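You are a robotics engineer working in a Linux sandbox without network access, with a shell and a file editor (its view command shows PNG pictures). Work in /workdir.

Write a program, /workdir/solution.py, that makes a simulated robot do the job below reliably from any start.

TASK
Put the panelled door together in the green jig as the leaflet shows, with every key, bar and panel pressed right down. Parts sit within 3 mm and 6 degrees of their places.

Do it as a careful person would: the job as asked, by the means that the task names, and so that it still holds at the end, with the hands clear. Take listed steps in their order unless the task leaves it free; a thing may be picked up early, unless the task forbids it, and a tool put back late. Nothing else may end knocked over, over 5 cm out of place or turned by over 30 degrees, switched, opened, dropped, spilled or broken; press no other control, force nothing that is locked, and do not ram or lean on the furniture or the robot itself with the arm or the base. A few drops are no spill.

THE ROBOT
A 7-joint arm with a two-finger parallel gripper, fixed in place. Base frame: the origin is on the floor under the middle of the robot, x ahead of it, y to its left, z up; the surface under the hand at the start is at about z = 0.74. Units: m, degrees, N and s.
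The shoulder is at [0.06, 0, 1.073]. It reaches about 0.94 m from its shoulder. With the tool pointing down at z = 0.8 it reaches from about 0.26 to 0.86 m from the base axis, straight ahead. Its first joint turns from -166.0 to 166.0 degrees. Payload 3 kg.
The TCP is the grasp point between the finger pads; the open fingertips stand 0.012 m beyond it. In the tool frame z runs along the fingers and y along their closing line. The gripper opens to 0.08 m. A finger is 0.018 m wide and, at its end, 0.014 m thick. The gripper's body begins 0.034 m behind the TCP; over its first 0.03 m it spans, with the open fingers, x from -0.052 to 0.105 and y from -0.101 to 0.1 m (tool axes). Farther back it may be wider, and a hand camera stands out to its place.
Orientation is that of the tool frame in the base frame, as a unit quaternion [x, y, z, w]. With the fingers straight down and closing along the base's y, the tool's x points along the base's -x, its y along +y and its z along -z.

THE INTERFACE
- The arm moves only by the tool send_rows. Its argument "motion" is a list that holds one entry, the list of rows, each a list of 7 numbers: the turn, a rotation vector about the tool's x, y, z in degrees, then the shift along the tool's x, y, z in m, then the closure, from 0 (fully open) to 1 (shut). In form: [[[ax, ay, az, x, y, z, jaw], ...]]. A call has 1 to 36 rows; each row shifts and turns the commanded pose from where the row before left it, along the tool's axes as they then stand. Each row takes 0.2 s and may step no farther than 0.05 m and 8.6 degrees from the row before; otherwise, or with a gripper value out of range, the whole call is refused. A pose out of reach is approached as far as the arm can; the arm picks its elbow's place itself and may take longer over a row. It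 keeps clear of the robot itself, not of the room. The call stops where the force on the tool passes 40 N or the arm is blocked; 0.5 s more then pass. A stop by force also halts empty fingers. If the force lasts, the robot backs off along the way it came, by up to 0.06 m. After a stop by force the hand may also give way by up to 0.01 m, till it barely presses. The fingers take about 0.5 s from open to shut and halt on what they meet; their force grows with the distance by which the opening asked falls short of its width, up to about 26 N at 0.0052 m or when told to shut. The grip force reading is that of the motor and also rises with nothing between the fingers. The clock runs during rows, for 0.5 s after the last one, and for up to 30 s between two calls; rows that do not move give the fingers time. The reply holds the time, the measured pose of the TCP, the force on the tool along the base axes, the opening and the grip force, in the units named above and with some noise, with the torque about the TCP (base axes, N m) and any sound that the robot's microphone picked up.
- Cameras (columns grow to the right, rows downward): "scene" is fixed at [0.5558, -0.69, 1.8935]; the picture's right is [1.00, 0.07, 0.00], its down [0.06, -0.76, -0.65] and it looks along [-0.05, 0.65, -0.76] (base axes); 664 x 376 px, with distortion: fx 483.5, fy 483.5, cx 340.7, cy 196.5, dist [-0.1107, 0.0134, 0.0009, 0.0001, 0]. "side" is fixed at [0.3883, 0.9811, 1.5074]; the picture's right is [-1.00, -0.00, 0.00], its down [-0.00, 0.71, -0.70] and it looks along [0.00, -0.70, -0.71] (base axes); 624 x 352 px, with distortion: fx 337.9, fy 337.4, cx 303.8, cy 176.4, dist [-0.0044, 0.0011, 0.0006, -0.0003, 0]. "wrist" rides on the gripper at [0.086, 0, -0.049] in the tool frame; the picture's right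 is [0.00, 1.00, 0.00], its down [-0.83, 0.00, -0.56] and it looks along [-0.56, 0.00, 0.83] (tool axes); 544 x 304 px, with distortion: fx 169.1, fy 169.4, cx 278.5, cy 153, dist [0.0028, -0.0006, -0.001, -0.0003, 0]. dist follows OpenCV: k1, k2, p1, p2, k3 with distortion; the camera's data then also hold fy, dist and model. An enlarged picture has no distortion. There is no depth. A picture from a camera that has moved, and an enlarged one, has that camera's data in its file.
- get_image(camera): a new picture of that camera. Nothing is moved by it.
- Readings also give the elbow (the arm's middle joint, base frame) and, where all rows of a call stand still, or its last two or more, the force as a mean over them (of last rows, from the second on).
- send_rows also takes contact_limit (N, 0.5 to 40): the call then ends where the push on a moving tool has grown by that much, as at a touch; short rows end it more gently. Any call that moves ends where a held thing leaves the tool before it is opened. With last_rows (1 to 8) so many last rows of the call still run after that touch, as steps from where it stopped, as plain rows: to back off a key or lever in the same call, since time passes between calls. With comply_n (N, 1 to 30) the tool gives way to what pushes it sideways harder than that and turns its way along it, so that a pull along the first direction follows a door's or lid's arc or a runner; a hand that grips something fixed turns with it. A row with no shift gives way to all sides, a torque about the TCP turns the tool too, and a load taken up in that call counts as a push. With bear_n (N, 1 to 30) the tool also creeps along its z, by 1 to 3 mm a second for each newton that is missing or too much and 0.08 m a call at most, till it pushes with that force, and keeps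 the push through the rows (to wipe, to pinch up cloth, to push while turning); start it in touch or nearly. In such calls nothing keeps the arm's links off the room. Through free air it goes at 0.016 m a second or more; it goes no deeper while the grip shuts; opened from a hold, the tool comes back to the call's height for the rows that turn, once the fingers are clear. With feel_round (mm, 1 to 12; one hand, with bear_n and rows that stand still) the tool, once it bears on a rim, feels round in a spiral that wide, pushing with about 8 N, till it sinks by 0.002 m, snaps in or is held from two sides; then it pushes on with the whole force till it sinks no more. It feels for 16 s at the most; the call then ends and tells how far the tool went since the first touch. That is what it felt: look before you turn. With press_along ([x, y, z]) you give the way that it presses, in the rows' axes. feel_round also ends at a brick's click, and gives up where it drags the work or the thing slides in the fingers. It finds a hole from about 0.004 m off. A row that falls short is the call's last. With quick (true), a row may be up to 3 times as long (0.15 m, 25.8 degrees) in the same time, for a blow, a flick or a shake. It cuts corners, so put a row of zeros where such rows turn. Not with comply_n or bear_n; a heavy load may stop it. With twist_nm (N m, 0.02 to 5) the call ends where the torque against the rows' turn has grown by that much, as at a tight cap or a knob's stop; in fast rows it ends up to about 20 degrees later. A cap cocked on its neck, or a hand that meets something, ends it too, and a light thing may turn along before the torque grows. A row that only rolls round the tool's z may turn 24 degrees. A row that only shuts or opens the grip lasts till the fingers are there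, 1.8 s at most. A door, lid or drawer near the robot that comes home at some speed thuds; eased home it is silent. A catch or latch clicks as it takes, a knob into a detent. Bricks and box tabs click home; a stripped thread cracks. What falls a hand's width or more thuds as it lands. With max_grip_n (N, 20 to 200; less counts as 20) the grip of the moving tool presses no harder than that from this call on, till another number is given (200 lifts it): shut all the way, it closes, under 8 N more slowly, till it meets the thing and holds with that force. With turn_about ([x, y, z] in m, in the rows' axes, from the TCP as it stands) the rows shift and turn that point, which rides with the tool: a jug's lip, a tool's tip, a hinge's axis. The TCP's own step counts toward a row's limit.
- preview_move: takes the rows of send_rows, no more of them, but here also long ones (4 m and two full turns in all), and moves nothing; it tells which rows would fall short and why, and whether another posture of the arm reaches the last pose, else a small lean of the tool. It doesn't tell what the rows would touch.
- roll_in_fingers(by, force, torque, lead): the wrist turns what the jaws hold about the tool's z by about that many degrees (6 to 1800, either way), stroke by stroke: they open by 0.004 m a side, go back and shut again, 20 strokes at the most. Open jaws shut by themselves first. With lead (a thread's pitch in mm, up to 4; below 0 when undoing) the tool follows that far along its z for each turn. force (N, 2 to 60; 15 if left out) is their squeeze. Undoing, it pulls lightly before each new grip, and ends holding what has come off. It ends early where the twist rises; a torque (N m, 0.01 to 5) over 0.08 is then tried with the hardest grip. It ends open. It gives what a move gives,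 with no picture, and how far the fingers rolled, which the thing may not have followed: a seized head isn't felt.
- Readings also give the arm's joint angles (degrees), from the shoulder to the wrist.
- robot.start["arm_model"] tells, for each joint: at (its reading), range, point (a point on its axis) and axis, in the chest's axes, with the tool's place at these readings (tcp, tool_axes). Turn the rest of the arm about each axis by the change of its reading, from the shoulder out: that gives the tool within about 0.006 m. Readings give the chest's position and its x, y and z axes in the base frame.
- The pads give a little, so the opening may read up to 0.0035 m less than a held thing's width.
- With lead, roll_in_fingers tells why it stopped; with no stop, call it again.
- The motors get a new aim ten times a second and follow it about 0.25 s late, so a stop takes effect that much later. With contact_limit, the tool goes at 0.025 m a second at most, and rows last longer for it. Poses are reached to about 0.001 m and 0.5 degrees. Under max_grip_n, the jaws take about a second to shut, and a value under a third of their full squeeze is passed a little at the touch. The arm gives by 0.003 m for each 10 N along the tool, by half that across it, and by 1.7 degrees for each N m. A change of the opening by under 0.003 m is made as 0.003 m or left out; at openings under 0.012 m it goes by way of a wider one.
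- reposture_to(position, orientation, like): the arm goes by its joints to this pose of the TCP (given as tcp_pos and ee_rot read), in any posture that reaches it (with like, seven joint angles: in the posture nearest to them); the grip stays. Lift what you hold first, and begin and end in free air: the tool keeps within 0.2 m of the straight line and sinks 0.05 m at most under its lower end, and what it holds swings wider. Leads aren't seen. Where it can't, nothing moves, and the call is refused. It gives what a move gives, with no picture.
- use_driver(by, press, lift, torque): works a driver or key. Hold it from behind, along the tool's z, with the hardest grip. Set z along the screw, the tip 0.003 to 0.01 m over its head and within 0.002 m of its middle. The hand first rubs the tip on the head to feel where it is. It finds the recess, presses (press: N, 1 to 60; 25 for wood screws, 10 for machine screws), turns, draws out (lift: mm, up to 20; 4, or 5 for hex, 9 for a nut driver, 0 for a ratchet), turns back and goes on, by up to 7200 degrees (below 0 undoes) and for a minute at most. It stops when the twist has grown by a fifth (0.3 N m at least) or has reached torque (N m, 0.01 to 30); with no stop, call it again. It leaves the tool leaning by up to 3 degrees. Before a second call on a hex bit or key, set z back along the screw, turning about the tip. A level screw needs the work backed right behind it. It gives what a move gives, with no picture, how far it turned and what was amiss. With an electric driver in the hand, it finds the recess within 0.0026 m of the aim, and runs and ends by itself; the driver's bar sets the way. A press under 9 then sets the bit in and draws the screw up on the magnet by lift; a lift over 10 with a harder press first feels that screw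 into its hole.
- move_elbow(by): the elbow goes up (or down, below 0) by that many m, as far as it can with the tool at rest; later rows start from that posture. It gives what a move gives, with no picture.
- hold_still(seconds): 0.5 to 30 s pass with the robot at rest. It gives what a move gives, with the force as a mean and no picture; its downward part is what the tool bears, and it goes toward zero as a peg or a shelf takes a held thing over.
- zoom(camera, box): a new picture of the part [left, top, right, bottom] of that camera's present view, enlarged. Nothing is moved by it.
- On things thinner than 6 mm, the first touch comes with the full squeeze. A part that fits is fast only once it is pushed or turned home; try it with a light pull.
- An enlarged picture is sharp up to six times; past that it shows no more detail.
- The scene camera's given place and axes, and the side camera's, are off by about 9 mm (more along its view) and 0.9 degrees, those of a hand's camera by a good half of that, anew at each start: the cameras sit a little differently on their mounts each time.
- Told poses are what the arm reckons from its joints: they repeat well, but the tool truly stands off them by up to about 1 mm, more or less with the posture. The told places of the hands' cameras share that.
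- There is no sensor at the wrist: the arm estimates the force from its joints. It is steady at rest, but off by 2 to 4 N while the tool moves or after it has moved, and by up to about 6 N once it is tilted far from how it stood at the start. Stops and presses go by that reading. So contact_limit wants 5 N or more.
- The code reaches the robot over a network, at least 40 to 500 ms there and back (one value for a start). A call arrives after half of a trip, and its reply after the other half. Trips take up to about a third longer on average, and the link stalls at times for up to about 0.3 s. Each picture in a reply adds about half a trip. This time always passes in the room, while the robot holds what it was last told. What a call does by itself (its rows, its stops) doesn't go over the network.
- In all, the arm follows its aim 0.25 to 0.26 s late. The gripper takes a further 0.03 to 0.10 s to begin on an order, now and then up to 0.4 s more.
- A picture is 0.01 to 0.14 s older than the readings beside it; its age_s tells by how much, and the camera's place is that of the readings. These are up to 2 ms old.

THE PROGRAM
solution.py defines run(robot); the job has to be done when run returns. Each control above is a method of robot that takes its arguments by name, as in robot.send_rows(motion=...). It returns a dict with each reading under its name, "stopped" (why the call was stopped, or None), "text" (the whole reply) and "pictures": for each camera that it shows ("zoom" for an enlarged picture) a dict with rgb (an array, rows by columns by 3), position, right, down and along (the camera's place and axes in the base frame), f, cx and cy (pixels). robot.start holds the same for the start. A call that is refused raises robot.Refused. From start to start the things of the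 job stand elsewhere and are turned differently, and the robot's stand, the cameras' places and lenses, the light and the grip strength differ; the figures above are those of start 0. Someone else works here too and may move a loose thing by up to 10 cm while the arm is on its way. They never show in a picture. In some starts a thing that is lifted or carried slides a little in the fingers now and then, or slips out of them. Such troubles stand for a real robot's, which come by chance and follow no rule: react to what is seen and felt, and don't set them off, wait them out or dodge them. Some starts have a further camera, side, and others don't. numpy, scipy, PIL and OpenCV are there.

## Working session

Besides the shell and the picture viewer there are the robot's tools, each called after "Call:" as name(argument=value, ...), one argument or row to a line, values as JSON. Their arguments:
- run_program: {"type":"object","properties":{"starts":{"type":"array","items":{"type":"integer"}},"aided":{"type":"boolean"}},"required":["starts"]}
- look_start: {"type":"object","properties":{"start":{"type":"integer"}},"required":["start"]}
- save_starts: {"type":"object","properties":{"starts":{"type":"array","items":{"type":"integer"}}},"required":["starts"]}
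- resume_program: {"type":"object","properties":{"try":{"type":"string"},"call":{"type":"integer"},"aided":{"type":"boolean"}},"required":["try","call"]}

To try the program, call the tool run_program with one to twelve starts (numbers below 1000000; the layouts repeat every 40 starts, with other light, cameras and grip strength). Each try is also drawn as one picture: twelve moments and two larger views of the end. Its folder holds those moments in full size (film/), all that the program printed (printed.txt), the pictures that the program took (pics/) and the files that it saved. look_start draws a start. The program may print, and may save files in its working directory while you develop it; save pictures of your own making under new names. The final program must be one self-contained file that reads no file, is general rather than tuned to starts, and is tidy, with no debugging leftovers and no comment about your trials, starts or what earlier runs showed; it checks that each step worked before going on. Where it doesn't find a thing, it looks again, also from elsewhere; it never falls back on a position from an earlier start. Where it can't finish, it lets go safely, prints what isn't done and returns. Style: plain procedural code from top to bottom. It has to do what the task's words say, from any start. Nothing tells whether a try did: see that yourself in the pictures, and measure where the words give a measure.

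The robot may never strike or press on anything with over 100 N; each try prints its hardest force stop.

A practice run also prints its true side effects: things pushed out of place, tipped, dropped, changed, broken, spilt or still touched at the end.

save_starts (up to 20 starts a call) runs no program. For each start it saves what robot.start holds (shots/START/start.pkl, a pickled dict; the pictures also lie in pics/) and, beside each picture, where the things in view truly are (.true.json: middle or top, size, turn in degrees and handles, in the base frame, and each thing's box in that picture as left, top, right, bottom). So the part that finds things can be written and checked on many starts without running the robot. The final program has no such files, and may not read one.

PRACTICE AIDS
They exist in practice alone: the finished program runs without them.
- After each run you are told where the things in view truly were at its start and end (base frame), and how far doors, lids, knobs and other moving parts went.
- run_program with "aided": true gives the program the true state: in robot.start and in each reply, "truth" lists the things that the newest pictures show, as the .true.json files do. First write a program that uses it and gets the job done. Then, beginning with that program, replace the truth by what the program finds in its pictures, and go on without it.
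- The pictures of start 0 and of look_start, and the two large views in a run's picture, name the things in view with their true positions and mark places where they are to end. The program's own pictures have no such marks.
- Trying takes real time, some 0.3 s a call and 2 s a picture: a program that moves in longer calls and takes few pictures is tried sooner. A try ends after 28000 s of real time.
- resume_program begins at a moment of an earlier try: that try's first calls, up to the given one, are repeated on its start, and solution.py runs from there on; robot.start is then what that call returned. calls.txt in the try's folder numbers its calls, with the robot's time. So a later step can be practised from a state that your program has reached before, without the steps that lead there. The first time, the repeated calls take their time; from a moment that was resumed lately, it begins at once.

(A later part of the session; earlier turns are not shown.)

```bash
cd /workdir && cat src/70_handle.py src/90_run.py
```

```text
# ---------------------------------------------------------------- picking up and putting down

def steer(goal, heights, within=0.25):
    """Stops at one height after another over a goal, making up for how the tool stands off, till it is right over it."""
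    bias = np.zeros(4)
    for count, height in enumerate(heights):
        spot = lowered(goal, -height)
        if not move(pose(spot[:3, 3] + bias[:3], bias[3]) @ pose(-spot[:3, 3]) @ spot, 5, 2):
            return False
        error = np.r_[(arm['tool'] - spot)[:2, 3], 0, yaw_of(arm['tool'] @ inv(spot))]
        dbg('steer', error)  #dev
        if count and np.abs(error).max() < within:
            break
        bias -= 0.7 * error
    return True


def feel_down(by, limit, step, up=(0, 0, 1)):
    """Lowers the tool till it has gone so far or meets with so much force; tells whether it met it."""
    T = pose(-by * np.array(up)) @ arm['aim']
    send(rows_between(arm['aim'], T, step), contact_limit=limit)
    arm['aim'] = arm['tool'] if arm['stopped'] else T
    dbg('feel', by, 'short', arm['tool'][2, 3] - T[2, 3], arm['force'], str(arm['stopped'])[:40])  #dev
    return bool(arm['stopped'])


def pick_up(name, T, views, grip, width, play, others):
    """Takes a part by the grip after a last look; tells whether it is in the hand."""
    up = approach(T @ grip)
    fingertips = min(apply(S, model['corners'][0])[:, 2].min() for model, S in fingers_at(T @ grip, width))
    rise = corners_of(name, T)[:, 2].max() - fingertips + 8 if name in ('key', 'oak panel', 'walnut panel') else 19
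    jaws(width + 30)
    if not travel(raised(pose(rise * up) @ T @ grip)):
        return False
    view = take('wrist', box_of(name, T, 8), 5)
    T, _ = fit(views + [view], name, T, (1, 1, 1, 2, 2, 2), bodies_of(others))
    agreed = agreement([view], name, T, bodies_of(others))
    dbg('last look', T[:3, 3], lean_of(T), agreed); dbg_draw(view, [(name, T)])  #dev
    if agreed < 0.25:
        return False
    flat = np.abs(box_of(name, levelled(name, T)) - box_of(name, T)).max() < 1
    T = levelled(name, T) if flat else T
    arm['jaw'] = 1 - (width + play) / 80
    if not steer(pose((rise - 4) * up) @ T @ grip, (3, 0)):
        return False
    feel_down(rise - 4, 8, 3, up)
    if arm['tool'][2, 3] < (T @ grip)[2, 3] + 6.5:
        jaws(0)
    dbg('grip', arm['opening'], untwist(inv(T @ grip) @ arm['tool']), arm['force'])  #dev
    if arm['jaw'] < 1 or abs(arm['opening'] - width + 1) > 2.5:
        let_go(width + play)
        return False
    held = inv(arm['tool']) @ T
    arm['load'] = (name, pose((0, (inv(grip) - held)[1, 3], 0)) @ held)
    arm['width'] = width
    if flat and upright(T) and abs(T[2, 3] - MAT_HEIGHT) < 3:
        world['spots'].append(T[:3, 3])
    return True


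def let_go(opening):
    if arm['load']:
        unload()
    jaws(opening)
    move(pose(15 * approach(arm['aim'])) @ arm['aim'], 5)


def look_at_load(points=(), others=()):
    """Finds out how the held part sits in the fingers now; gives the view, or None if the part isn't seen there."""
    if not arm['load']:
        return None
    name, held = arm['load']
    view = take('wrist', np.vstack([box_of(name, arm['tool'] @ held, 9), *points]), 5)
    T, tool, others = view['tool'] @ held, view['tool'], bodies_of(others)
    fits = []
    for spread, sigma in (((0, 0, 0, 0, 0, 0), (0.5, 0.5, 0.4, 0.5, 0.7, 0.7)), ((0, 0, 9, 0, 12, 0), (0.5, 0.5, 5, 0.5, 5, 0.7)),
                          ((7, 0, 9, 0, 12, 0), (5, 1, 5, 1, 5, 1))):
        fits.append(fit([view], name, search([view], name, T, spread, others, tool), sigma, others, tool, T))
    # One view tells little about distance, so a freer fit has to be clearly better.
    found, agreed = fits[np.argmax([agreed for _, agreed in fits] - np.array([0, 0.12, 0.33]))]
    dbg('load', np.array([f[1] for f in fits]), untwist(inv(tool) @ found @ inv(held))); dbg_draw(view, [(name, found)])  #dev
    if agreed < 0.2:
        return None
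    arm['load'] = (name, inv(tool) @ found)
    return view


def put_down(S):
    """Sets the held part down in a pose, by feel."""
    goal = S @ inv(arm['load'][1])
    if travel(raised(goal)) and arm['load']:
        look_at_load()
        name, held = arm['load']
        goal = lowered(goal, corners_of(name, goal @ held)[:, 2].min() - corners_of(name, S)[:, 2].min())
        if not feel_down(arm['aim'][2, 3] - goal[2, 3] - 5, 8, 5):
            feel_down(6.5, 6, 1.2)
        let_go(arm['width'] + 14)


def put_aside(others):
    """Frees the hand: the held part goes to a free spot, or else straight down."""
    name, held = arm['load']
    for S in resting_places(name, levelled(name, arm['tool'] @ held), others):
        if can_stand(S @ inv(held), arm['width'] + 14, others):
            put_down(S)
            break
    if arm['load']:
        feel_down(120, 7, 2.5)
        let_go(arm['width'] + 8)


# ---------------------------------------------------------------- putting in

def roomiest(name, seat):
    """The pose near a seat that leaves a part the most room to its neighbours as they really sit."""
    if name in ('stile', 'rail'):
        return seat
    points = world['models'][name]['points']
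    points = points[points[:, 2] < 6] + (0, 0, 2.5)
    points = points[np.min([distance(m, apply(inv(S) @ seat, points)) for m, S in bodies_of(world['placed'].values())], 0) < 2]

    def squeeze(x):
        moved = apply(seat @ pose((x[0], x[1], 0), x[2]), points)
        gaps = np.min([distance(m, apply(inv(S), moved)) for m, S in bodies_of(world['placed'].values())], 0)
        return np.r_[np.exp(-gaps), 0.3 * x]

    x = least_squares(squeeze, np.zeros(3), bounds=(-1, 1)).x
    dbg('roomiest', x)  #dev
    return seat @ pose((x[0], x[1], 0), x[2])


def line_up(name, seat):
    """Looks at the held part and the door under it; gives the pose of the seat as seen from here, or None."""
    target = world['jig'] @ seat
    view = look_at_load(box_of(name, target, 15), placed_parts())
    if view is None:
        return None
    load = bodies_of([(name, view['tool'] @ arm['load'][1])])
    C = correction([view], placed_parts(), target, (0.3, 0.3, 0.2, 0.03, 0.03, 0.06), load, reaches=(4, 3, 2))
    dbg('door', untwist(inv(target) @ C @ target)); dbg_draw(view, [(name, load[0][1])] + [(n, C @ S) for n, S in placed_parts()])  #dev
    return C @ target


def rub(height):
    """Bears lightly on a part that has caught on a rim and goes round in growing circles, till the tool is down to a height."""
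    angles = np.radians(np.arange(0, 361, 45))
    for radius in (1.2, 1.8, 2.4):
        if arm['tool'][2, 3] > height:
            path = np.pad(radius / 1000 * np.c_[np.cos(angles), np.sin(angles)], ((1, 1), (0, 0)))
            send([[0, 0, 0, x, y, 0, arm['jaw']] for x, y in np.diff(path, axis=0)], bear_n=8)
            dbg('rub', radius, arm['tool'][:3, 3] - arm['aim'][:3, 3], 'over', arm['tool'][2, 3] - height, arm['force'], arm['stopped'])  #dev
            arm['aim'] = arm['tool']


def lower_in(name, goal):
    """Takes the tool from just over a seat down towards its goal."""
    kit = KIT[name]
    # A rail starts a little outward, so that it slides down between the mitres.
    outward = pose(-1.3 * (goal @ arm['load'][1])[:3, 1] * (name == 'rail'))
    if not steer(lowered(outward @ goal, -kit['entry']), (4.5, 3, 2, 3, 2)):
        return
    if name == 'rail' and not feel_down(arm['tool'][2, 3] - goal[2, 3] - 12.5, 8, 1.5):
        steer(goal, (12, 11.5, 11))
    lowest = max(goal[2, 3] - 1, world['jig'][2, 3] + kit['floor'] + 12)
    if arm['load']:
        feel_down(arm['tool'][2, 3] - lowest, 10, 1.5)
    dbg('first', arm['tool'][2, 3] - goal[2, 3])  #dev
    if arm['load']:
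        rub(lowest + 3)
    dbg('left', arm['tool'][2, 3] - goal[2, 3], untwist(inv(goal) @ arm['tool']))  #dev


def entered(name, T, S):
    """Whether a part is far enough in its seat to be pressed home. One end of a bar will do: drawn out, it would lift the frame."""
    off = box_of(name, T) - box_of(name, S)
    dbg('off', np.abs(off).max(0))  #dev
    sunk = KIT[name]['entry'] - off[:, 2]
    return np.abs(off[::2, :2]).max() < 3 and (sunk.max() > 1 if 'bar' in name else sunk.min() > 4.5)


def put_in(name, seat):
    """Lowers the held part into its seat and lets go of it there; tells whether it went in."""
    kit = KIT[name]
    for _ in range(3):
        roomy = roomiest(name, seat)
        target = world['jig'] @ roomy
        if not arm['load'] or not travel(raised(target @ inv(arm['load'][1]))) or not look_at_load():
            return False
        if not move(lowered(target @ inv(arm['load'][1]), -kit['entry'] - 6), 5, 2):
            return False
        target = line_up(name, roomy)
        if target is None:
            return False
        lower_in(name, target @ inv(arm['load'][1]))
        view = look_at_load(box_of(name, target, 5), placed_parts())
        if not arm['load']:
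            return False
        if entered(name, (view or arm)['tool'] @ arm['load'][1], target):
            let_go(kit['width'] + 6)
            return True
        move(lowered(arm['aim'], -kit['entry'] - 4), 4)
        check_door()
    return False


def press(name, seat):
    """Presses a part down with the shut fingertips; tells whether it sits right down."""
    kit, proud = KIT[name], []
    # Heights by touch differ a little from those by sight, alike for all parts.
    usual = np.median(world['touches']) if world['touches'] else 0.4
    for x in kit['presses']:
        spot = apply(world['jig'] @ seat, (x, 0, world['models'][name]['high'][2] + 12))
        headings = np.r_[yaw_of(arm['aim'] @ turn((0, 180, 0))), bearing_of(spot) + np.array([0, 90, -90, 180])]
        top = next((hand(spot, h) for h in headings if can_stand(hand(spot, h), 0, [])), None)
        if top is None or not travel(raised(top, 6)):
            return False
        jaws(0)
        if arm['opening'] > 2:
            let_go(kit['width'] + 10)
            return False
        if not feel_down(arm['tool'][2, 3] - spot[2] - 3.5, 7, 2):
            feel_down(9, 6, 0.7)
        dbg('touch', arm['tool'][2, 3] - spot[2])  #dev
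        rub(spot[2] + usual + 1.2)
        if kit['push']:
            feel_down(arm['tool'][2, 3] - spot[2] + 12, kit['push'], 1.5)
        proud.append(arm['tool'][2, 3] - spot[2])
        move(raised(top, 6), 10)
    dbg('press', np.array(proud), usual)  #dev
    down = usual - 3.5 < min(proud) and max(proud) < usual + 2
    world['touches'] += proud if down else []
    return down


def check_door():
    """Looks at the door and notes where the jig, which may slide, and the parts in it stand now."""
    J = world['jig']
    view = view_of(J[:3, 3], box_of('jig', J, 8), itertools.product((230, 270), yaw_of(J) + np.array([90, -90]), (8, 18)))
    if view is None:
        return
    load = bodies_of([(arm['load'][0], view['tool'] @ arm['load'][1])] if arm['load'] else [])
    for spread in ((5, 5, 0, 0, 0, 1.5), (30, 30, 0, 0, 0, 8)):
        T = search([view], 'jig', J, spread, bodies_of(placed_parts()[1:]) + load, step=1.5)
        parts = bodies_of((name, T @ seat) for name, seat in world['placed'].values())
        T, agreed = fit([view], 'jig', T, (3, 3, 0.01, 0.001, 0.001, 1), parts + load, reaches=(3, 2))
        dbg('jig', agreed, untwist(inv(J) @ T)[[0, 1, 5]])  #dev
        if agreed > (0.4 if load else 0.6):
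            world['jig'] = T
            break
    seen = []  #dev
    for step, (name, seat) in world['placed'].items():
        others = bodies_of([('jig', world['jig'])] + [(n, world['jig'] @ S) for n, S in world['placed'].values() if S is not seat])
        drawn = pose(STEPS[step][1], 45 * round(yaw_of(seat) / 45))
        T, agreed = fit([view], name, world['jig'] @ drawn, (0.5, 0.5, 0.01, 0.01, 0.01, 0.5), others + load, reaches=(3, 2))
        world['placed'][step] = (name, inv(world['jig']) @ T if agreed > 0.3 else drawn)
        seen.append(agreed)  #dev
    dbg('parts', np.array(seen)); dbg_draw(view, placed_parts())  #dev


# ---------------------------------------------------------------- the job

def fetch_and_fit(step):
    """One round of work on a step: moves a part into its seat, or nearer to that; tells whether it is in."""
    dbg_snap()  #dev
    name, seat = STEPS[step][0], pose(*STEPS[step][1:])
    found = locate(name)
    if found is None:
        return False
    (T, views), others = found, placed_parts() + world['loose']
    S = min((seat @ pose(yaw=yaw) for yaw in range(0, 360, KIT[name]['symmetry'])),
            key=lambda S: np.abs(box_of(name, T) - box_of(name, world['jig'] @ S)).max())
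    if not (entered(name, T, world['jig'] @ S) and press(name, S)):
        fitting = plan_fitting(name, T, seat, others)
        plan = fitting or plan_shifting(name, T, seat, others)
        dbg('plan', 'fit' if fitting else 'shift' if plan else None, plan and untwist(plan[0]), plan and plan[1:3])  #dev
        if plan is None:
            world['loose'].append((name, T))
            return False
        grip, width, play, S = plan
        if not pick_up(name, T, views, grip, width, play, others):
            survey(name, T[:3, 3])
            return False
        if not fitting:
            put_down(S)
        if not (fitting and put_in(name, S) and press(name, S)):
            if arm['load']:
                put_aside(others)
            world['loose'].insert(0, (name, settled(name, levelled(name, arm['left']))))
            return False
    world['placed'][step] = (name, S)
    check_door()
    return True


def press_all():
    """Presses all parts in the jig once more; one that isn't down counts as loose again."""
    for step, (name, seat) in sorted(world['placed'].items()):
        if not press(name, seat) and not press(name, seat):
            world['loose'].insert(0, (name, world['jig'] @ seat))
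            del world['placed'][step]


def steps_left():
    return [step for step in range(len(STEPS)) if step not in world['placed']]


def assemble():
    """Goes through the leaflet's steps till all parts are in and down, or till one has had too many rounds."""
    rounds = np.zeros(len(STEPS))
    while steps_left() and rounds.max() < 10:
        step = steps_left()[0]
        if not rounds[step]: dbg('=====', step, STEPS[step][0])  #dev
        rounds[step] += 1
        if fetch_and_fit(step) and not steps_left():
            dbg('=====', 17, 'final')  #dev
            press_all()


def run(robot):
    wake(robot)
    world.update(models=kit_models(), placed={}, loose=[], absent=[], spots=[], touches=[])
    if not find_jig():
        print('Not done: the jig was not found, so no part is in it.')
        return
    assemble()
    if steps_left():
        print('Not done:', ', '.join(STEPS[step][0] for step in steps_left()))
    move(raised(arm['aim'], 80))
```

```bash
cd /workdir && cat src/40_vision.py src/45_travel.py src/50_jig.py
```

```text
# ---------------------------------------------------------------- pictures

def told_pose(shot):
    T = pose(np.array(shot['position']) * 1000)
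    T[:3, :3] = Rotation.from_matrix(np.array([shot['right'], shot['down'], shot['along']]).T).as_matrix()
    return T


def take(camera, points=None, most=4.0):
    """A new view, enlarged round the points (wrist camera only) by no more than most."""
    whole = arm['robot'].start['pictures'][camera]
    size = np.array(whole['rgb'].shape[1::-1])
    middle, span = size / 2, size
    if points is not None:
        lens = {'eye': arm['tool'] @ arm['mount'], 'f': whole['f'], 'centre': (whole['cx'], whole['cy'])}
        pixels = np.clip(project(lens, points), 0, size)
        span = size * np.clip(((np.ptp(pixels, axis=0) + 12) / size).max(), 1 / most, 1)
        middle = np.clip((pixels.min(0) + pixels.max(0)) / 2, span / 2, size - span / 2)
    box = np.r_[middle - span / 2, middle + span / 2].round().astype(int).tolist()
    shot = arm['robot'].zoom(camera=camera, box=box)['pictures']['zoom']
    view = {'image': shot['rgb'].astype(np.float32), 'f': shot['f'], 'centre': np.array([shot['cx'], shot['cy']]) - 0.5,
            'told': told_pose(shot), 'eye': told_pose(shot), 'fingers': []}
    if camera == 'wrist':
        view.update(reading=arm['tool'], opening=arm['opening'])
        mount_view(view)
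    dbg_view(view)  #dev
    return view


def mount_view(view):
    """Works out where the tool, the camera and the fingers truly were."""
    view['tool'] = pose(-arm['offset']) @ view['told'] @ inv(arm['told mount'])
    view['eye'] = view['tool'] @ arm['mount']
    view['fingers'] = fingers_at(view['tool'], view['opening'])


def fingers_at(tool, opening):
    return [(world['models']['finger'], tool @ pose(yaw=a) @ pose((0, opening / 2, 0))) for a in (0, 180)]


def bodies_of(parts):
    return [(world['models'][name], T) for name, T in parts]


def centre_of(name, T):
    model = world['models'][name]
    return apply(T, (model['low'] + model['high']) / 2)


def project(view, points):
    q = apply(inv(view['eye']), points)
    return q[..., :2] / np.maximum(q[..., 2:], 1) * view['f'] + view['centre']


def in_picture(view, pixels, margin=0):
    return ((pixels > margin) & (pixels < np.array(view['image'].shape[1::-1]) - 1 - margin)).all(-1)


def sample(image, pixels, how=cv2.INTER_LINEAR):
    """The image's values at a two-dimensional array of pixels."""
    pixels = np.clip(pixels, -9, 9999).astype(np.float32)
    return cv2.remap(image, pixels[..., 0], pixels[..., 1], how, borderMode=cv2.BORDER_REPLICATE)


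def grid(frame, half, step, z=0.0):
    """Points of a square grid in a frame's plane, rows along its y."""
    x, y = np.meshgrid(*2 * [np.arange(-half, half + step / 2, step)])
    return apply(frame, np.stack([x, y, 0 * x + z], -1))


# ---------------------------------------------------------------- fitting models to edges

def edges_of(view, model, T, others):
    """The edge points of a body that a view shows: their numbers, pixels and normals in the picture."""
    points = apply(T, model['points'])
    pixels = project(view, points)
    shown = np.flatnonzero(in_picture(view, pixels, 3))
    shown = shown[~hidden(points[shown], view['eye'][:3, 3], [(model, T)] + others + view['fingers'])]
    along = project(view, points[shown] + model['ways'][shown] @ T[:3, :3].T) - pixels[shown]
    return shown, pixels[shown], along[:, ::-1] * (-1, 1)


def outline(view, model, T, others, apart):
    """Numbers and weights of the edge points that lie clear of the next edge by some pixels."""
    shown, pixels, normals = edges_of(view, model, T, others)
    if len(shown) < 3:
        return shown, np.zeros(len(shown))
    length = np.linalg.norm(normals, axis=1) * model['spacing']
    weights = np.minimum(length / 3, 1)
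    if apart:
        near = [(m, S) for m, S in others + view['fingers'] if gap_between(model, T, m, S) < 30]
        for m, S in near:
            weights *= ~inside(m, apply(inv(S) @ T, model['points'][shown]), 1.2)
        crowd = np.vstack([pixels] + [edges_of(view, m, S, [(model, T)])[1] for m, S in near])
        offsets = crowd[cKDTree(crowd).query(pixels, min(16, len(crowd)))[1]] - pixels[:, None]
        across = np.abs((offsets * unit(normals)[:, None]).sum(-1))
        along = np.abs((offsets * unit(normals)[:, None, ::-1] * (1, -1)).sum(-1))
        weights *= np.where(((across > 0.4) & (across < apart) & (along < 1 + 0.6 * length[:, None])).any(1), 0.1, 1)
    return shown, weights


def gap_between(model, T, other, S):
    local = apply(inv(S) @ T, model['points'][::5])
    return np.linalg.norm(np.maximum(0, np.maximum(other['low'] - local, local - other['high'])), axis=1).min()


def edge_offsets(view, points, ways, reach):
    """For each point: how far across its edge the picture has one, how clear that is, and the pixels per mm."""
    pixels = project(view, points)
    along = unit(project(view, points + 0.1 * ways) - pixels)
    normals = along[:, ::-1] * (-1, 1)
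    steps = np.arange(-reach - 2, reach + 3)
    line = pixels[:, None] + steps[:, None] * normals[:, None]
    profile = sum(sample(view['image'], line + side * along[:, None], cv2.INTER_CUBIC) for side in (-1.5, 0, 1.5)) / 3
    slope = np.linalg.norm(profile[:, 2:] - profile[:, :-2], axis=-1) / 2
    clear = np.clip((slope[:, 1:-1] - 2) / (4 + 0.05 * profile[:, 2:-2].mean(-1)), 0, 2)
    clear *= (slope[:, 1:-1] >= slope[:, 2:]) & (slope[:, 1:-1] > slope[:, :-2]) & in_picture(view, line[:, 2:-2], 1)
    rows, best = np.arange(len(points)), (clear * np.exp(-2 * (steps[2:-2] / reach) ** 2)).argmax(1)
    a, b, c = (slope[rows, best + k] for k in range(3))
    offset = steps[best + 2] + np.clip(0.5 * (a - c) / np.minimum(a - 2 * b + c, -1e-6), -1, 1)
    q = apply(inv(view['eye']), points)
    gain = np.c_[normals, -(normals * q[:, :2]).sum(1) / q[:, 2]] * view['f'] / q[:, 2:]
    return offset, np.minimum(clear[rows, best], 1), gain @ view['eye'][:3, :3].T


def edge_equations(view, model, T, seen, reach):
    """Edge points, with their pixels per mm, their offsets from the picture's edges and their weights."""
    shown, weights = seen
    points = apply(T, model['points'][shown])
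    offset, clear, gain = edge_offsets(view, points, model['ways'][shown] @ T[:3, :3].T, max(reach, 3))
    return points, gain, offset, 0.3 * weights * clear / (1 + (offset / (0.3 * reach)) ** 2) ** 2


def agreement(views, name, T, others=()):
    """The share of a body's edges that the views bear out; its long edges and those at either end count alike."""
    model, agreed, total = world['models'][name], np.zeros(3), np.zeros(3)
    for view in views:
        shown, weights = outline(view, model, T, list(others), 2.0)
        if len(shown):
            points, ways = model['points'][shown], model['ways'][shown]
            offset, clear, _ = edge_offsets(view, apply(T, points), ways @ T[:3, :3].T, 3)
            group = np.where(np.abs(ways[:, 0]) > 0.9, 2, points[:, 0] > 0)
            agreed += np.bincount(group, weights * clear * np.exp(-0.5 * (offset / 0.8) ** 2), 3)
            total += np.bincount(group, weights, 3)
    return np.cbrt(np.prod((agreed + 2 * agreed.sum() / (total.sum() + 2)) / (total + 2)))


def jacobian_in(frame, points, gain):
    """How the offsets change with a twist given in a frame."""
    local = gain @ frame[:3, :3]
    return np.c_[local, np.radians(np.cross(apply(inv(frame), points), local))]


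def correction(views, parts, frame, sigma, others=(), start=np.eye(4), reaches=(6, 4, 3, 2)):
    """The small motion, held back by sigma (a twist in the frame), that lays parts on the edges in the views."""
    stiffness, C = np.array(sigma, float) ** -2, start
    for reach in reaches:
        moved = [(model, C @ T) for model, T in bodies_of(parts)]
        seen = [(view, k, outline(view, *moved[k], moved[:k] + moved[k + 1:] + list(others), 2.5 * (reach <= 3)))
                for view in views for k in range(len(parts))]
        for _ in range(3):
            H, b = np.diag(stiffness), -stiffness * untwist(inv(frame) @ C @ frame)
            for view, k, edges in seen:
                if len(edges[0]):
                    points, gain, offset, weight = edge_equations(view, moved[k][0], C @ parts[k][1], edges, reach)
                    J = jacobian_in(frame, points, gain)
                    H, b = H + J.T @ (J * weight[:, None]), b + J.T @ (weight * offset)
            C = frame @ twist(np.linalg.solve(H, b)) @ inv(frame) @ C
    return C


def fit(views, name, T, sigma, others=(), frame=None, prior=None, reaches=(6, 4, 3, 2)):
    """A body's pose refined from T, held near the prior, and how well the views agree with it."""
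    prior = T if prior is None else prior
    frame = pose(centre_of(name, prior) - prior[:3, 3]) @ prior if frame is None else frame
    T = correction(views, [(name, prior)], frame, sigma, others, T @ inv(prior), reaches) @ prior
    return T, agreement(views, name, T, others)


def edge_maps(view, blur):
    """How clearly an edge of each of twelve directions runs through each pixel."""
    if ('maps', blur) not in view:
        image = cv2.GaussianBlur(view['image'], (0, 0), 0.8)
        gx, gy = (cv2.Sobel(image, -1, k, 1 - k, scale=1 / 8) for k in (1, 0))
        xx, xy, yy = (cv2.GaussianBlur((a * b).sum(-1), (0, 0), 1) for a, b in ((gx, gx), (gx, gy), (gy, gy)))
        level = xx + yy + (4 + 0.06 * image.mean(-1)) ** 2
        maps = [((xx - yy) * np.cos(a) + 2 * xy * np.sin(a)) / level for a in np.radians(np.arange(0, 360, 30))]
        maps = [cv2.GaussianBlur((np.maximum(m, 0) ** 2).astype(np.float32), (0, 0), blur) for m in maps]
        view['maps', blur] = np.pad(maps, ((0, 0), (1, 1), (1, 1)))
    return view['maps', blur]


def search(views, name, T, spread, others=(), frame=None, step=2.5):
    """The pose within a spread (a twist in the frame) at which a body's edges match best."""
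    model = world['models'][name]
    frame = pose(centre_of(name, T) - T[:3, 3]) @ T if frame is None else frame
    seen = [(v, *outline(v, model, T, list(others), 0)) for v in views]
    seen = [(v, shown[::1 + len(shown) // 250], w[::1 + len(shown) // 250]) for v, shown, w in seen if len(shown) > 5]
    if not seen:
        return T
    view, points = seen[0][0], apply(T, model['points'][seen[0][1]])
    ranges = []
    for axis, reach in zip(np.eye(6), spread):
        moved = project(view, apply(frame @ twist(axis) @ inv(frame), points)) - project(view, points)
        ranges.append(np.linspace(-reach, reach, 1 + 2 * int(np.ceil(reach * np.linalg.norm(moved, axis=1).mean() / step))))
    if np.prod([len(r) for r in ranges]) > 30000:
        T = search(views, name, T, spread, others, frame, 1.4 * step)
        return search(views, name, T, [np.ptp(r[:2]) * 0.9 for r in ranges], others, frame, step)
    twists = np.stack(np.meshgrid(*ranges), -1).reshape(-1, 6)
    poses = np.tile(np.eye(4), (len(twists), 1, 1))
    poses[:, :3, :3], poses[:, :3, 3] = Rotation.from_rotvec(twists[:, 3:], degrees=True).as_matrix(), twists[:, :3]
    poses = frame @ poses @ inv(frame) @ T
    score = np.zeros(len(poses))
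    for view, shown, weights in seen:
        maps = edge_maps(view, round(0.4 * step, 1))
        ends = np.c_[np.vstack([model['points'][shown], (model['points'] + model['ways'])[shown]]), np.ones(2 * len(shown))]
        for first in range(0, len(poses), 3000):
            q = (inv(view['eye']) @ poses[first:first + 3000])[:, :3].astype(np.float32) @ ends.T.astype(np.float32)
            (u, u2), (v, v2) = (np.split(q[:, k] / np.maximum(q[:, 2], 1) * view['f'], 2, 1) for k in (0, 1))
            way = np.round(np.arctan2(u2 - u, v - v2) * 12 / np.pi).astype(int) % 12
            column = np.clip(u + view['centre'][0] + 1.5, 0, maps.shape[2] - 1).astype(int)
            row = np.clip(v + view['centre'][1] + 1.5, 0, maps.shape[1] - 1).astype(int)
            score[first:first + 3000] += maps[way, row, column] @ weights
    return poses[score.argmax()]


# ---------------------------------------------------------------- moving about

def swept_points(tool, opening=None, load=None):
    """Points on the hand, its fingers and what it holds."""
    bodies = [(world['models']['hand'], tool)] + fingers_at(tool, arm['opening'] if opening is None else opening)
    if load:
        bodies.append((world['models'][load[0]], tool @ load[1]))
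    return np.vstack([apply(T, np.vstack([model['points'][::3]] + model['corners'])) for model, T in bodies])


def off_leaflet(points, margin):
    x, y, z = apply(inv(world['leaflet']), points).T
    return not ((np.abs(x) < 211 + margin) & (y < 300 + margin) & (z < margin)).any()


def raised(T, extra=0.0):
    """The pose lifted till the hand and its load are over everything on the table."""
    lowest = swept_points(T, load=arm['load'])[:, 2].min()
    return pose((0, 0, max(0.0, CLEAR_HEIGHT + extra - lowest))) @ T


def free_way(postures):
    """Whether the arm can go by its joints from each posture to the next, clear of the parts and the leaflet."""
    for a, b in zip(postures, postures[1:]):
        for share in np.linspace(0, 1, 3 + int(np.abs(b - a).max() / 5))[1:]:
            points = swept_points(forward(a + share * (b - a))[0], load=arm['load'])
            if points[:, 2].min() < CLEAR_HEIGHT - 6 or not off_leaflet(points, 6):
                return False
    return True


def travel(T):
    """Takes the tool up, across and down to a pose; tells whether it got there."""
    for extra, detour in itertools.product((0, 12, 30, 70), (False, True)):
        start, end = raised(arm['aim'], extra), raised(T, extra)
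        front = end.copy()
        front[:2, 3] = apply(world['jig'], (0, -50, 0))[:2]
        stops = [front, end] if detour else [end]
        postures = [posture(stop) for stop in stops]
        if any(joints is None for joints in postures):
            continue
        if start[2, 3] > arm['aim'][2, 3] + 1 and not move(start, 12) and arm['stopped']:
            return False
        if free_way([arm['joints']] + postures):
            return all(swing(*stop) for stop in zip(stops, postures)) and (end[2, 3] < T[2, 3] + 0.5 or move(T, 10))
    return False


def viewpoint(target, away, heading, slant):
    """The tool pose at which the camera has the target in the clear part of its picture, slant off the vertical."""
    tool = hand((0, 0, 0), heading)
    sight = apply(arm['mount'], unit(np.array([0, -0.2, 1])) * away) - arm['mount'][:3, 3]
    tool = hand((0, 0, 0), heading, np.degrees(np.arctan2(-sight[0], sight[2])) - slant)
    return pose(target - apply(tool, arm['mount'][:3, 3] + sight)) @ tool


def view_of(target, points, stands, most=4.0):
    """A view from the first of the stands (distance, heading, slant) that the arm can take, or None."""
    for stand in stands:
        T = viewpoint(np.array(target), *stand)
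        joints = posture(T)
        if joints is not None and abs(joints[2]) < 1 and np.allclose(raised(T), T) and travel(T):
            return take('wrist', points, most)
    return None


# ---------------------------------------------------------------- the jig and the hand camera

def best_matches(plan, pattern, yaws):
    """For each point of a plan view, how well a pattern matches at the best of the yaws, and that yaw."""
    best, at = np.full(plan.shape, -9, np.float32), np.zeros(plan.shape)
    for yaw in yaws:
        spin = cv2.getRotationMatrix2D((len(pattern) // 2,) * 2, -float(yaw), 1)
        score = cv2.filter2D(plan, -1, cv2.warpAffine(pattern, spin, pattern.shape), borderType=cv2.BORDER_REPLICATE)
        at[score > best] = yaw
        best = np.maximum(best, score)
    return best, at


def green_plate(view, middle, half):
    """The likeliest pose of the jig in a view, from its colour, and how well it matches."""
    ground = grid(pose((*middle, JIG_HEIGHT)), half, 5)
    pixels = project(view, ground)
    r, g, b = np.log(sample(cv2.blur(view['image'], (3, 3)), pixels) + 8).transpose(2, 0, 1)
    green = np.clip((g - np.maximum(r - 0.05, b + 0.08)) / 0.1, 0, 1) * in_picture(view, pixels)
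    local, model = grid(np.eye(4), 230, 5), world['models']['jig']
    bare = inside(model, local - (0, 0, 1)) & ~inside(model, local + (0, 0, 1))
    pattern = (2 * bare - 1.0 * inside(model, local - (0, 0, 1), 20)) / bare.sum()
    score, yaws = best_matches(green, pattern.astype(np.float32), range(0, 180, 2))
    J = pose(ground.reshape(-1, 3)[score.argmax()], yaws.flat[score.argmax()])
    return J @ pose(yaw=180 * (J[:2, 1] @ J[:2, 3] < 0)), score.max()


def sighting(view, T):
    """The jig as one view has it: the tool's pose, the jig's pose in the camera, and the weight of that."""
    model = world['models']['jig']
    points, gain, _, weight = edge_equations(view, model, T, outline(view, model, T, [], 2.5), 2)
    A = jacobian_in(T, points, gain)
    spread = np.linalg.inv(A.T @ (A * weight[:, None])) + np.diag([0.2] * 3 + [0.03] * 3) ** 2
    return view['tool'], inv(view['eye']) @ T, np.linalg.cholesky(np.linalg.inv(spread)).T


def mount_misfit(x, J, sightings):
    J, mount = J @ twist(x[6:]), arm['told mount'] @ twist(x[:6])
    errors = [weight @ untwist(inv(tool @ mount @ seen) @ J) for tool, seen, weight in sightings]
    return np.hstack(errors + [x[:3] / 8, x[3:6], J[:2, 2] / 0.001])


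def calibrate(views, J):
    """Finds the hand camera's true mount and the jig's pose from several views of the jig; None if they disagree."""
    turns = np.vstack([np.c_[np.eye(3), v['reading'][:3, :3]] for v in views] + [0.3 * np.eye(3, 6)])
    shifts = np.hstack([(v['told'] - v['reading'])[:3, 3] for v in views] + [np.zeros(3)])
    arm['offset'], place = np.split(np.linalg.lstsq(turns, shifts, rcond=None)[0], 2)
    arm['told mount'] = arm['mount'] = pose(place)
    arm['mount'][:3, :3] = Rotation.from_matrix([(inv(v['reading']) @ v['told'])[:3, :3] for v in views]).mean().as_matrix()
    for doubt in (24, 8, 3, 0):
        sightings = []
        for view in views:
            mount_view(view)
            T = search([view], 'jig', J, doubt * np.array([1, 1, 0.7, 0, 0, 0.12]), step=1.5 + doubt / 10)
            T, agreed = fit([view], 'jig', T, (3, 3, 3, 0.3, 0.3, 1), reaches=(6, 4, 3, 2) if doubt > 3 else (3, 2))
            if agreed > 0.5:
                sightings.append(sighting(view, T))
        if len(sightings) < 3:
            return None
        best = least_squares(mount_misfit, np.zeros(12), args=(J, sightings), loss='soft_l1', f_scale=2)
        J, arm['mount'] = J @ twist(best.x[6:]), arm['told mount'] @ twist(best.x[:6])
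    for view in views:
        mount_view(view)
    return J if len(sightings) > 3 and np.mean(best.fun ** 2) < 4 else None


def box_of(name, T, margin=0.0):
    """The corners of a box round a body."""
    model = world['models'][name]
    return apply(T, list(itertools.product(*zip(model['low'] - margin, model['high'] + margin))))


def set_jig(J):
    """Takes a pose for the jig, and keeps the room behind it free till the leaflet is found."""
    world.update(jig=J, leaflet=J @ pose((0, 160, TABLE_HEIGHT - JIG_HEIGHT)) @ turn((60, 0, 0)))


def find_jig():
    """Finds the jig and the leaflet, and calibrates the hand camera on the jig; tells whether that worked."""
    cameras = [camera for camera in ('scene', 'side') if camera in arm['robot'].start['pictures']]
    for attempt in range(4):
        J, match = green_plate(take(cameras[attempt % len(cameras)]), (400, 0), 800)
        if match < 0.45:
            aside = hand((350, 300 * (-1) ** attempt, 1100), 0)
            swing(aside, posture(aside))
            continue
        set_jig(J)
        heading = yaw_of(J) + 90
        wide = view_of(J[:3, 3], None, itertools.product((390, 430, 350), (heading, bearing_of(J[:3, 3])), (8, 0, 18)))
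        J, match = green_plate(wide, J[:2, 3], 300) if wide else (J, 0)
        if match < 0.45:
            continue
        set_jig(J)
        views = [view_of(J[:3, 3], box_of('jig', J, 15), itertools.product(aways, (heading + turned + 7 * attempt,), slants))
                 for turned, aways, slants in ((0, (270, 300, 330), (3, 13)), (0, (270, 300, 330), (32, 24, 16)),
                                               (90, (270, 300, 330), (24, 14, 4)), (-70, (270, 300, 330), (24, 14, 4)),
                                               (170, (270, 300, 330), (9, 18, 0)))]
        views = [view for view in views if view]
        J = calibrate(views, J) if len(views) > 3 else None
        if J is not None:
            set_jig(J)
            mount_view(wide)
            foot = J @ pose((0, 205, TABLE_HEIGHT - JIG_HEIGHT))
            T = search([wide], 'leaflet', foot @ turn((60, 0, 0)), (110, 60, 0, 0, 0, 14), frame=foot, step=3)
            T, agreed = fit([wide] + views, 'leaflet', T, (9, 9, 1, 1, 0.2, 3), frame=foot, reaches=(8, 6, 4, 3))
            dbg('leaflet', (inv(J) @ T)[:3, 3], agreed, 'J', J[:3, 3], 'X', untwist(inv(arm['told mount']) @ arm['mount']))  #dev
            if agreed > 0.2:
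                world['leaflet'] = T
            return True
    return False
```

```bash
cd /workdir && cat src/60_find.py src/65_plan.py; cat dev/tail_dbg.py dev/tail_e0.py
```

```text
# ---------------------------------------------------------------- finding the loose parts

def placed_parts():
    return [('jig', world['jig'])] + [(name, world['jig'] @ seat) for name, seat in world['placed'].values()]


def fixed_parts():
    return placed_parts() + [('leaflet', world['leaflet'])]


def tint(view, name):
    """A picture in which the part's wood is brighter than table and mats."""
    return np.log(cv2.GaussianBlur(view['image'], (0, 0), 0.8) + 8) @ np.float32(KIT[name]['tint'])


def table_area(view, ground):
    """Which points of a plan view lie within the blue table top."""
    pixels = project(view, ground)
    r, g, b = np.log(sample(cv2.blur(view['image'], (5, 5)), pixels) + 8).transpose(2, 0, 1)
    seen = in_picture(view, pixels, 2)
    cool = cv2.erode(np.uint8(seen & (r - b < min(np.percentile((r - b)[seen], 10) + 0.15, 0.15))), np.ones((3, 3)))
    area = np.zeros(seen.shape, np.uint8)
    if cool.any():
        cv2.fillConvexPoly(area, cv2.convexHull(cv2.findNonZero(cool)), 1)
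    return seen & (cv2.dilate(area, np.ones((5, 5))) > 0)


def candidates(view, name, middle, known):
    """Level poses at which a view's colours suggest a part, best first, with their contrast."""
    model, step = world['models'][name], 2.0
    height = KIT[name]['face']
    ground = grid(pose((*middle[:2], MAT_HEIGHT + height)), 320, step)
    local = grid(np.eye(4), step * (model['high'][0] // step + 12), step, height - 0.1)
    body = inside(model, local)
    ring = cv2.dilate(np.uint8(body), np.ones((9, 9))) - cv2.dilate(np.uint8(body), np.ones((3, 3)))
    yaws = range(0, KIT[name]['symmetry'], int(np.clip(300 / model['high'][0], 2, 15)))
    score, yaws = best_matches(sample(tint(view, name), project(view, ground)),
                               np.float32(body / body.sum() - ring / ring.sum()), yaws)
    peaks = (score == cv2.dilate(score, np.ones((7, 7)))) & (score > 0.2) & table_area(view, ground)
    spots, score, yaws = ground[peaks], score[peaks], yaws[peaks]
    free = ~hidden(spots, view['eye'][:3, 3], bodies_of(known) + view['fingers'])
    return [(pose(spots[k] - (0, 0, height), yaws[k]), score[k]) for k in np.argsort(-score) if free[k]]


def overlaps(name, T, parts):
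    core = apply(T, world['models'][name]['core'])
    return any(inside(m, apply(inv(S), core)).mean() > 0.15 for m, S in bodies_of(parts)
               if np.linalg.norm(S[:3, 3] - T[:3, 3]) < m['high'][0] + world['models'][name]['high'][0] + 50)


def parts_in(view, names, middle):
    """The loose parts of these kinds that a wide view shows."""
    found = []
    for name in names:
        missing = KIT[name]['count'] - sum(n == name for n, _ in placed_parts())
        known, tried, rated = fixed_parts() + found, [(n, T) for n, T in world['absent'] if n == name], []
        for T, contrast in candidates(view, name, middle, known) if missing else []:
            if len(rated) > missing + 3 or overlaps(name, T, known + tried):
                continue
            agreed = 1.0
            if name != 'key':
                turns = (0, 180) if KIT[name]['symmetry'] == 360 else (0,)
                spread = (10 + 0.16 * world['models'][name]['high'][0], 7, 0, 0, 0, 3)
                starts = [search([view], name, T @ pose(yaw=a), spread, step=1.3) for a in turns]
                T, agreed = max((fit([view], name, S, (3, 3, 3, 3, 2, 3), bodies_of(known), reaches=(3, 2)) for S in starts),
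                                key=lambda f: f[1])
            tried.append((name, T))
            rated.append((agreed, contrast, T))
        rated.sort(key=lambda r: -r[0] * r[1])
        if rated: dbg('rated', name, ' '.join('%.2f/%.2f' % r[:2] for r in rated))  #dev
        for agreed, contrast, T in rated:
            if missing and np.greater((agreed, contrast), KIT[name]['glimpse']).all() and not overlaps(name, T, fixed_parts() + found):
                found.append((name, T))
                missing -= 1
    return found


def survey(name, near=None):
    """Looks over the table, from one place after another, till a part of this kind shows; first round a point, if given."""
    left = name in ('stile', 'rail', 'key')
    side, kinds = (-1, list(KIT)[:3]) if left else (1, list(KIT)[3:])
    spots = [(360 * side, -10), (450 * side, 70), (280 * side, -110), (0, 0), (-360 * side, -10)]
    for middle in [near] * (near is not None) + [apply(world['jig'], (x, y, 0)) for x, y in spots]:
        heading = bearing_of(middle)
        view = view_of(middle, grid(pose(middle, yaw_of(world['jig'])), 210, 420).reshape(-1, 3),
                       itertools.product((430, 390), (heading, heading + 180), (5, 15, 25, 35)))
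        if view:
            found = parts_in(view, kinds, middle)
            dbg_draw(view, found)  #dev
            found.sort(key=lambda part: np.linalg.norm(part[1][:2, 3] - (0 if near is None else near[:2])))
            world['loose'] = found + [(n, T) for n, T in world['loose'] if n not in kinds]
            if any(n == name for n, _ in found):
                return
    world['absent'] = []


def settled(name, T):
    """Where a part that is let go in this pose comes to rest, unless it topples."""
    points, below = world['models'][name]['points'], bodies_of(placed_parts())
    while apply(T, points)[:, 2].min() > MAT_HEIGHT + 1 and not any(
            inside(model, apply(inv(S) @ T, points), -1).any() for model, S in below):
        T = lowered(T, 2)
    return T


def about_centre(name, T, degrees):
    """A pose turned about the part's centre, by a rotation vector in its own frame."""
    centre = centre_of(name, np.eye(4))
    return T @ pose(centre) @ turn(degrees) @ pose(-centre)


def best_pose(views, name, guess, others):
    """The pose near a guess that explains the views best, however the part lies, and how well it does."""
    size = world['models'][name]['high'][0]
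    spread = np.array([14, 14, 16, 0, 0, np.clip(400 / size, 4, 15)])
    starts = [[guess]]
    if name == 'key':
        level = pose(centre_of(name, guess)) @ pose(-centre_of(name, np.eye(4)))
        starts += [[about_centre(name, level @ pose(yaw=yaw), lie) for yaw in range(0, 180, 30)]
                   for lie in ((0, 0, 0), (90, 0, 0), (0, 90, 0))]

    def refined(T, spread, step):
        frame = pose(centre_of(name, T), yaw_of(T))
        T = search(views, name, T, spread, others, frame, step)
        T = search(views, name, T, np.minimum(spread, (2, 2, 2, 5, 60 / size, 60 / size)), others, frame, step / 2)
        T, agreed = fit(views, name, T, (3, 3, 3, 5, 5, 5), others)
        return T, agreed * (corners_of(name, T)[:, 2].min() > TABLE_HEIGHT - 3.5)

    fits = []
    for group in starts:
        fits = sorted(fits + [refined(T, spread, 6) for T in group], key=lambda f: -f[1])
        if fits[0][1] > 0.66:
            return fits[0]
    leaning = (*spread[:3] / 2, 30, np.clip(1200 / size, 10, 30), spread[5])
    for T in [guess] * (name != 'key') + [T for T, _ in fits[:4]]:
        fits = sorted(fits + [refined(T, leaning, 6)], key=lambda f: -f[1])
        if fits[0][1] > 0.66:
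            break
    return fits[0]


def close_views(name, T, turns):
    """Views of a part from near by, from headings that are turned so far off the arm's own."""
    centre = centre_of(name, T)
    away = 130 + 0.7 * world['models'][name]['high'][0]
    views = [view_of(centre, box_of(name, T, 24),
                     itertools.product((away, away + 40), bearing_of(centre) + turned * np.array([1, 4, 2.5, 0]), (25, 12, 35)))
             for turned in turns]
    return [view for view in views if view]


def examine(name, guess, others):
    """The exact pose of a part that lies near the guess, and the views that show it; None if it isn't there."""
    for turns in ((-35, 35), (50, -20)):
        views = close_views(name, guess, turns)
        if not views:
            return None
        T, agreed = best_pose(views, name, guess, bodies_of(others))
        dbg('examine', name, T[:3, 3], lean_of(T), agreed, 'moved', np.linalg.norm(centre_of(name, T) - centre_of(name, guess)))  #dev
        for view in views: dbg_draw(view, [(name, T)])  #dev
        if agreed < 0.3 or agreed > KIT[name]['sure'] + 0.12 and np.linalg.norm(centre_of(name, T) - centre_of(name, guess)) < 8:
            break
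        guess = T
    if name == 'key' and world['spots'] and not upright(T):
        # A key's two ends look alike; one that has toppled off the mat lies with its top outward.
        outward = unit(centre_of(name, T) - np.mean(world['spots'], 0))
        T = T if T[:3, 2] @ (outward + (0, 0, 2)) > 0 else about_centre(name, T, (180, 0, 0))
    return (T, views) if agreed > KIT[name]['sure'] else None


def locate(name):
    """Finds a loose part of a kind and takes it off the list; gives its exact pose and close views of it, or None."""
    near = None
    for _ in range(4):
        if not any(n == name for n, _ in world['loose']):
            survey(name, near)
        part = next((p for p in world['loose'] if p[0] == name), None)
        if part is None:
            return None
        world['loose'] = [p for p in world['loose'] if p is not part]
        found = examine(*part, placed_parts() + world['loose'])
        if found:
            return found
        world['absent'] += [part] * (near is not None)
        near, world['loose'] = np.r_[part[1][:2, 3], MAT_HEIGHT], []
    return None


# ---------------------------------------------------------------- choosing grips

def lowered(T, by):
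    return pose((0, 0, -by)) @ T


def corners_of(name, T):
    return apply(T, np.vstack(world['models'][name]['corners']))


def levelled(name, T):
    """A part's pose turned, about its centre, the least way that lays it flat on one of its faces."""
    k = np.abs(T[2, :3]).argmax()
    axis = np.cross(np.eye(3)[k] * np.sign(T[2, k]), T[2, :3])
    return about_centre(name, T, unit(axis) * np.degrees(np.arcsin(np.linalg.norm(axis))))


def upright(T):
    return lean_of(T) < 40


def approach(tool):
    """The steepest way up on which the open fingers slide along what is between them."""
    return unit(np.array([0, 0, 1]) - tool[:3, 1] * tool[2, 1])


def room_round(tool, opening, parts):
    """How near the hand and its fingers come to any of the parts."""
    hand_bodies = [(world['models']['hand'], tool)] + fingers_at(tool, opening)
    points = [apply(T, np.vstack([model['points'], model['core']])) for model, T in bodies_of(parts)]
    points = np.vstack(points + [np.zeros((1, 3))])
    points = points[np.linalg.norm(points - tool[:3, 3], axis=1) < 200]
    return min(distance(model, apply(inv(T), points)).min(initial=99) for model, T in hand_bodies)


def can_stand(tool, opening, parts):
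    """Whether the arm reaches a pose, with the hand clear of the table, the leaflet and the parts."""
    return (corners_of('hand', tool)[:, 2].min() > MAT_HEIGHT + 2 and off_leaflet(swept_points(tool, opening), 8)
            and posture(tool) is not None and room_round(tool, opening, parts) > 0.3)


def plan_fitting(name, T, seat, others):
    """A grip (the tool in the part's frame) that serves both where the part lies and in its seat.

    Gives the grip, the width between the fingers, the play beside them and the seat, or None."""
    kit = KIT[name]
    for play in (10, 5) if upright(T) else ():
        plans = []
        for (x, y, heading), flip in itertools.product(kit['grips'], (0, 180)):
            grip = hand((x, y, kit['tips'] + 12), heading + flip)
            if can_stand(T @ grip, kit['width'] + play, others):
                for yaw in range(0, 360, kit['symmetry']):
                    put = world['jig'] @ seat @ pose(yaw=yaw) @ grip
                    put[2, 3] = max(put[2, 3], world['jig'][2, 3] + kit['floor'] + 12)
                    if can_stand(put, kit['width'] + 4, placed_parts()):
                        rolls = posture(T @ grip)[6] + 30, posture(put)[6] + 30
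                        cost = np.abs(rolls).max() + 0.3 * np.ptp(rolls) + 9 * abs(x) + x
                        plans.append((cost, grip, kit['width'], play, seat @ pose(yaw=yaw)))
        if plans:
            return min(plans, key=lambda plan: plan[0])[1:]
    return None


def lifting_grips(name, T, tilts):
    """Grips, with their widths, by which a part can be lifted however it lies; tilted ones lean on the side away from the camera."""
    model, kit = world['models'][name], KIT[name]
    size = model['high'] - model['low']
    widths = {0: kit['width'], 1: kit['width']} if 'panel' in name else {k: size[k] for k in range(3) if size[k] < 45}
    for tilt, (k, width), sign in itertools.product(tilts, widths.items(), (1, -1)):
        if abs(T[2, k]) < 0.6:
            frame = pose(centre_of(name, T))
            frame[:3, 1] = sign * T[:3, k]
            frame[:3, 2] = approach(frame)
            frame[:3, 0] = np.cross(frame[:3, 1], frame[:3, 2])
            x, _, z = apply(inv(frame), corners_of(name, T)).T
            tips = max(z.min() + 2.5, z.max() - size[2] + kit['tips'])
            lift = 12 * np.cos(np.radians(tilt)) + 9.5 * np.sin(np.radians(abs(tilt)))
            shift = min(0.7 * x.max(), 9) * (tilt > 30)
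            yield inv(T) @ frame @ hand((shift, 0, tips + lift), 0, tilt), width


def tipping_grips(name, T, others):
    """Grips from which a turn of the hand raises a fallen part's top end."""
    for grip, width in lifting_grips(name, T, (46, 42)):
        if (T[2, 2] < -0.7 or grip[2, 2] < -0.4) and can_stand(T @ grip, width + 8, others):
            yield grip, width


def resting_places(name, T, others):
    """Poses of the same lean as T on spots where other parts lay before, and that are free now."""
    spots = sorted(world['spots'], key=lambda spot: abs(np.linalg.norm(spot[:2] - arm['model']['shoulder']) - 540)
                   + 0.2 * np.linalg.norm(spot - T[:3, 3]))
    reach = world['models'][name]['high'][0] + 30
    for spot in spots:
        if all(distance(model, apply(inv(S), spot + (0, 0, 8))) > reach for model, S in bodies_of(others)):
            for yaw in (0, 45, -45, 90, -90, 135, -135, 180):
                S = pose(yaw=yaw) @ T
                yield pose(spot - (*centre_of(name, S)[:2], corners_of(name, S)[:, 2].min())) @ S


def plan_shifting(name, T, seat, others):
    """A move that stands up a fallen part, or lays a part where it is handier.

    Gives the grip, the width between the fingers, the play beside them and the part's next pose, or None."""
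    flat = levelled(name, T)
    for grip, width in tipping_grips(name, T, others) if not upright(T) else ():
        for angle in (84, 78, 72):
            for S in resting_places(name, flat @ grip @ turn((0, -angle, 0)) @ inv(grip), others):
                if can_stand(S @ grip, width + 14, others):
                    return grip, width, 8, S
    for play in (8, 4):
        for grip, width in lifting_grips(name, T, (0, 15, -15, 25, 35, 41, 46)):
            if can_stand(T @ grip, width + play, others):
                for S in resting_places(name, flat, others):
                    if can_stand(S @ grip, width + 14, others) and (
                            plan_fitting(name, S, seat, others) if upright(S) else any(tipping_grips(name, S, others))):
                        return grip, width, play, S
    return None


import pickle, time, traceback, resource
np.set_printoptions(suppress=True, linewidth=200, precision=2)
DBG = {'views': [], 'draws': [], 'log': [], 'file': None, 't0': time.time()}
def dbg(*a):
    line = ' '.join('%.2f' % x if isinstance(x, float) else str(x) for x in a)
    DBG['file'].write('%d|v%d ' % (len(DBG['log']), len(DBG['views']) - 1) + line + '\n'); DBG['file'].flush()
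def dbg_view(v):
    v['n'] = len(DBG['views'])
    DBG['views'].append({k: x for k, x in v.items() if k not in ('image', 'fingers')})
def dbg_draw(v, parts):
    DBG['draws'].append((v['n'], [(n, T.copy()) for n, T in parts]))
def dbg_save():
    pickle.dump(dict(views=DBG['views'], snaps=DBG.get('snaps'), draws=DBG['draws'], log=DBG['log'], start=DBG['start'], world={k: x for k, x in world.items() if k != 'models'},
                     arm={k: x for k, x in arm.items() if k != 'robot'}), open('dbg.pkl', 'wb'))
def dbg_snap():
    import copy
    n = DBG.get('base', 0) + sum(not isinstance(o, str) for _, _, o in DBG['log'])
    DBG.setdefault('snaps', {})[n] = copy.deepcopy(({k: x for k, x in world.items() if k != 'models'}, {k: x for k, x in arm.items() if k != 'robot'}))
    dbg('-- call', n); dbg_save()
def resume(robot, name, n):
    D = pickle.load(open('/workdir/runs/%s/dbg.pkl' % name, 'rb')); DBG['base'] = n
    w, a = D['snaps'][n]; robot.start = DBG['start'] = D['start']
    world.update(w, models=kit_models()); arm.update(a, robot=robot)
class Rec:
    def __init__(s, r): s.r = r; s.start = r.start; s.Refused = r.Refused
    def __getattr__(s, k):
        def f(**a):
            try: o = getattr(s.r, k)(**a)
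            except s.r.Refused as e:
                DBG['log'].append((k, a, str(e))); dbg('REFUSED', k, str(e)[:200]); raise
            DBG['log'].append((k, a, {x: y for x, y in o.items() if x != 'pictures'}))
            if o.get('stopped') and 'contact_limit' not in a: dbg('STOP', k, o['stopped'])
            for w in ('thud', 'sound', 'heard'):
                if w in o.get('text', ''): dbg('TEXT', [l for l in o['text'].split('\n') if w in l]); break
            return o
        return f
main = run
def run(robot):
    DBG['file'] = open('dbg.txt', 'w'); DBG['start'] = robot.start
    try: main(Rec(robot))
    except Exception: dbg(traceback.format_exc()); print(traceback.format_exc()[-600:])
    dbg_save()
    print('real', int(time.time() - DBG['t0']), 's; cpu', int(time.process_time()), 's; MB', resource.getrusage(resource.RUSAGE_SELF).ru_maxrss // 1024, 'calls', len(DBG['log']), 'placed', len(world.get('placed', [])))


def tell(tag):
    o = arm['robot'].r.get_image(camera='wrist')
    t = o['truth']; t = t['things'] if isinstance(t, dict) else t
    s = ''
    for x in t:
        if 'bar' in x['name'] and np.linalg.norm(np.array(x['centre'][:2]) * 1000 - world['jig'][:2, 3]) < 70:
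            s += ' | %s c%s tilt %s z%s' % (x['name'][:10], x['centre'], x['tilt'], x['foot_top_z'])
    dbg('TRUTH', tag, apply(inv(world['jig']), arm['tool'][:3, 3]) - (0, 0, 30), s)

def poke(seat, x, force, heading=None):
    spot = apply(world['jig'] @ seat, (x, 0, 13.1 + 12))
    top = hand(spot, yaw_of(arm['aim'] @ turn((0, 180, 0))) if heading is None else heading)
    travel(raised(top, 6)); jaws(0)
    tell('before %s' % x)
    feel_down(arm['tool'][2, 3] - spot[2] - 11, 7, 2)
    feel_down(22, force, 0.7 if force < 10 else 1.5)
    tell('down %s F%s' % (x, force))
    move(raised(top, 6), 10)
    tell('up')


def stepwise(n, dz, limit=18):
    for k in range(n):
        send(rows_between(arm['aim'], lowered(arm['aim'], dz), 1) + still(3)); arm['aim'] = lowered(arm['aim'], dz)
        tq = [l for l in arm['text'].split('\n') if l.startswith('torque')]
        tell('step F %s %s' % (arm['force'], tq))
        if arm['force'][2] > limit: break

def poke2(y, depth):
    spot = apply(world['jig'], (-37, y, 18 + 12 + depth))
    top = hand(spot, yaw_of(world['jig']) + 90)
    travel(raised(top, 6)); jaws(0)
    feel_down(arm['tool'][2, 3] - spot[2] - 12, 7, 2)
    feel_down(12, 5, 0.7)
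    tell('poke %s F %s' % (y, arm['force']))
    move(raised(top, 6), 10); tell('up')
```

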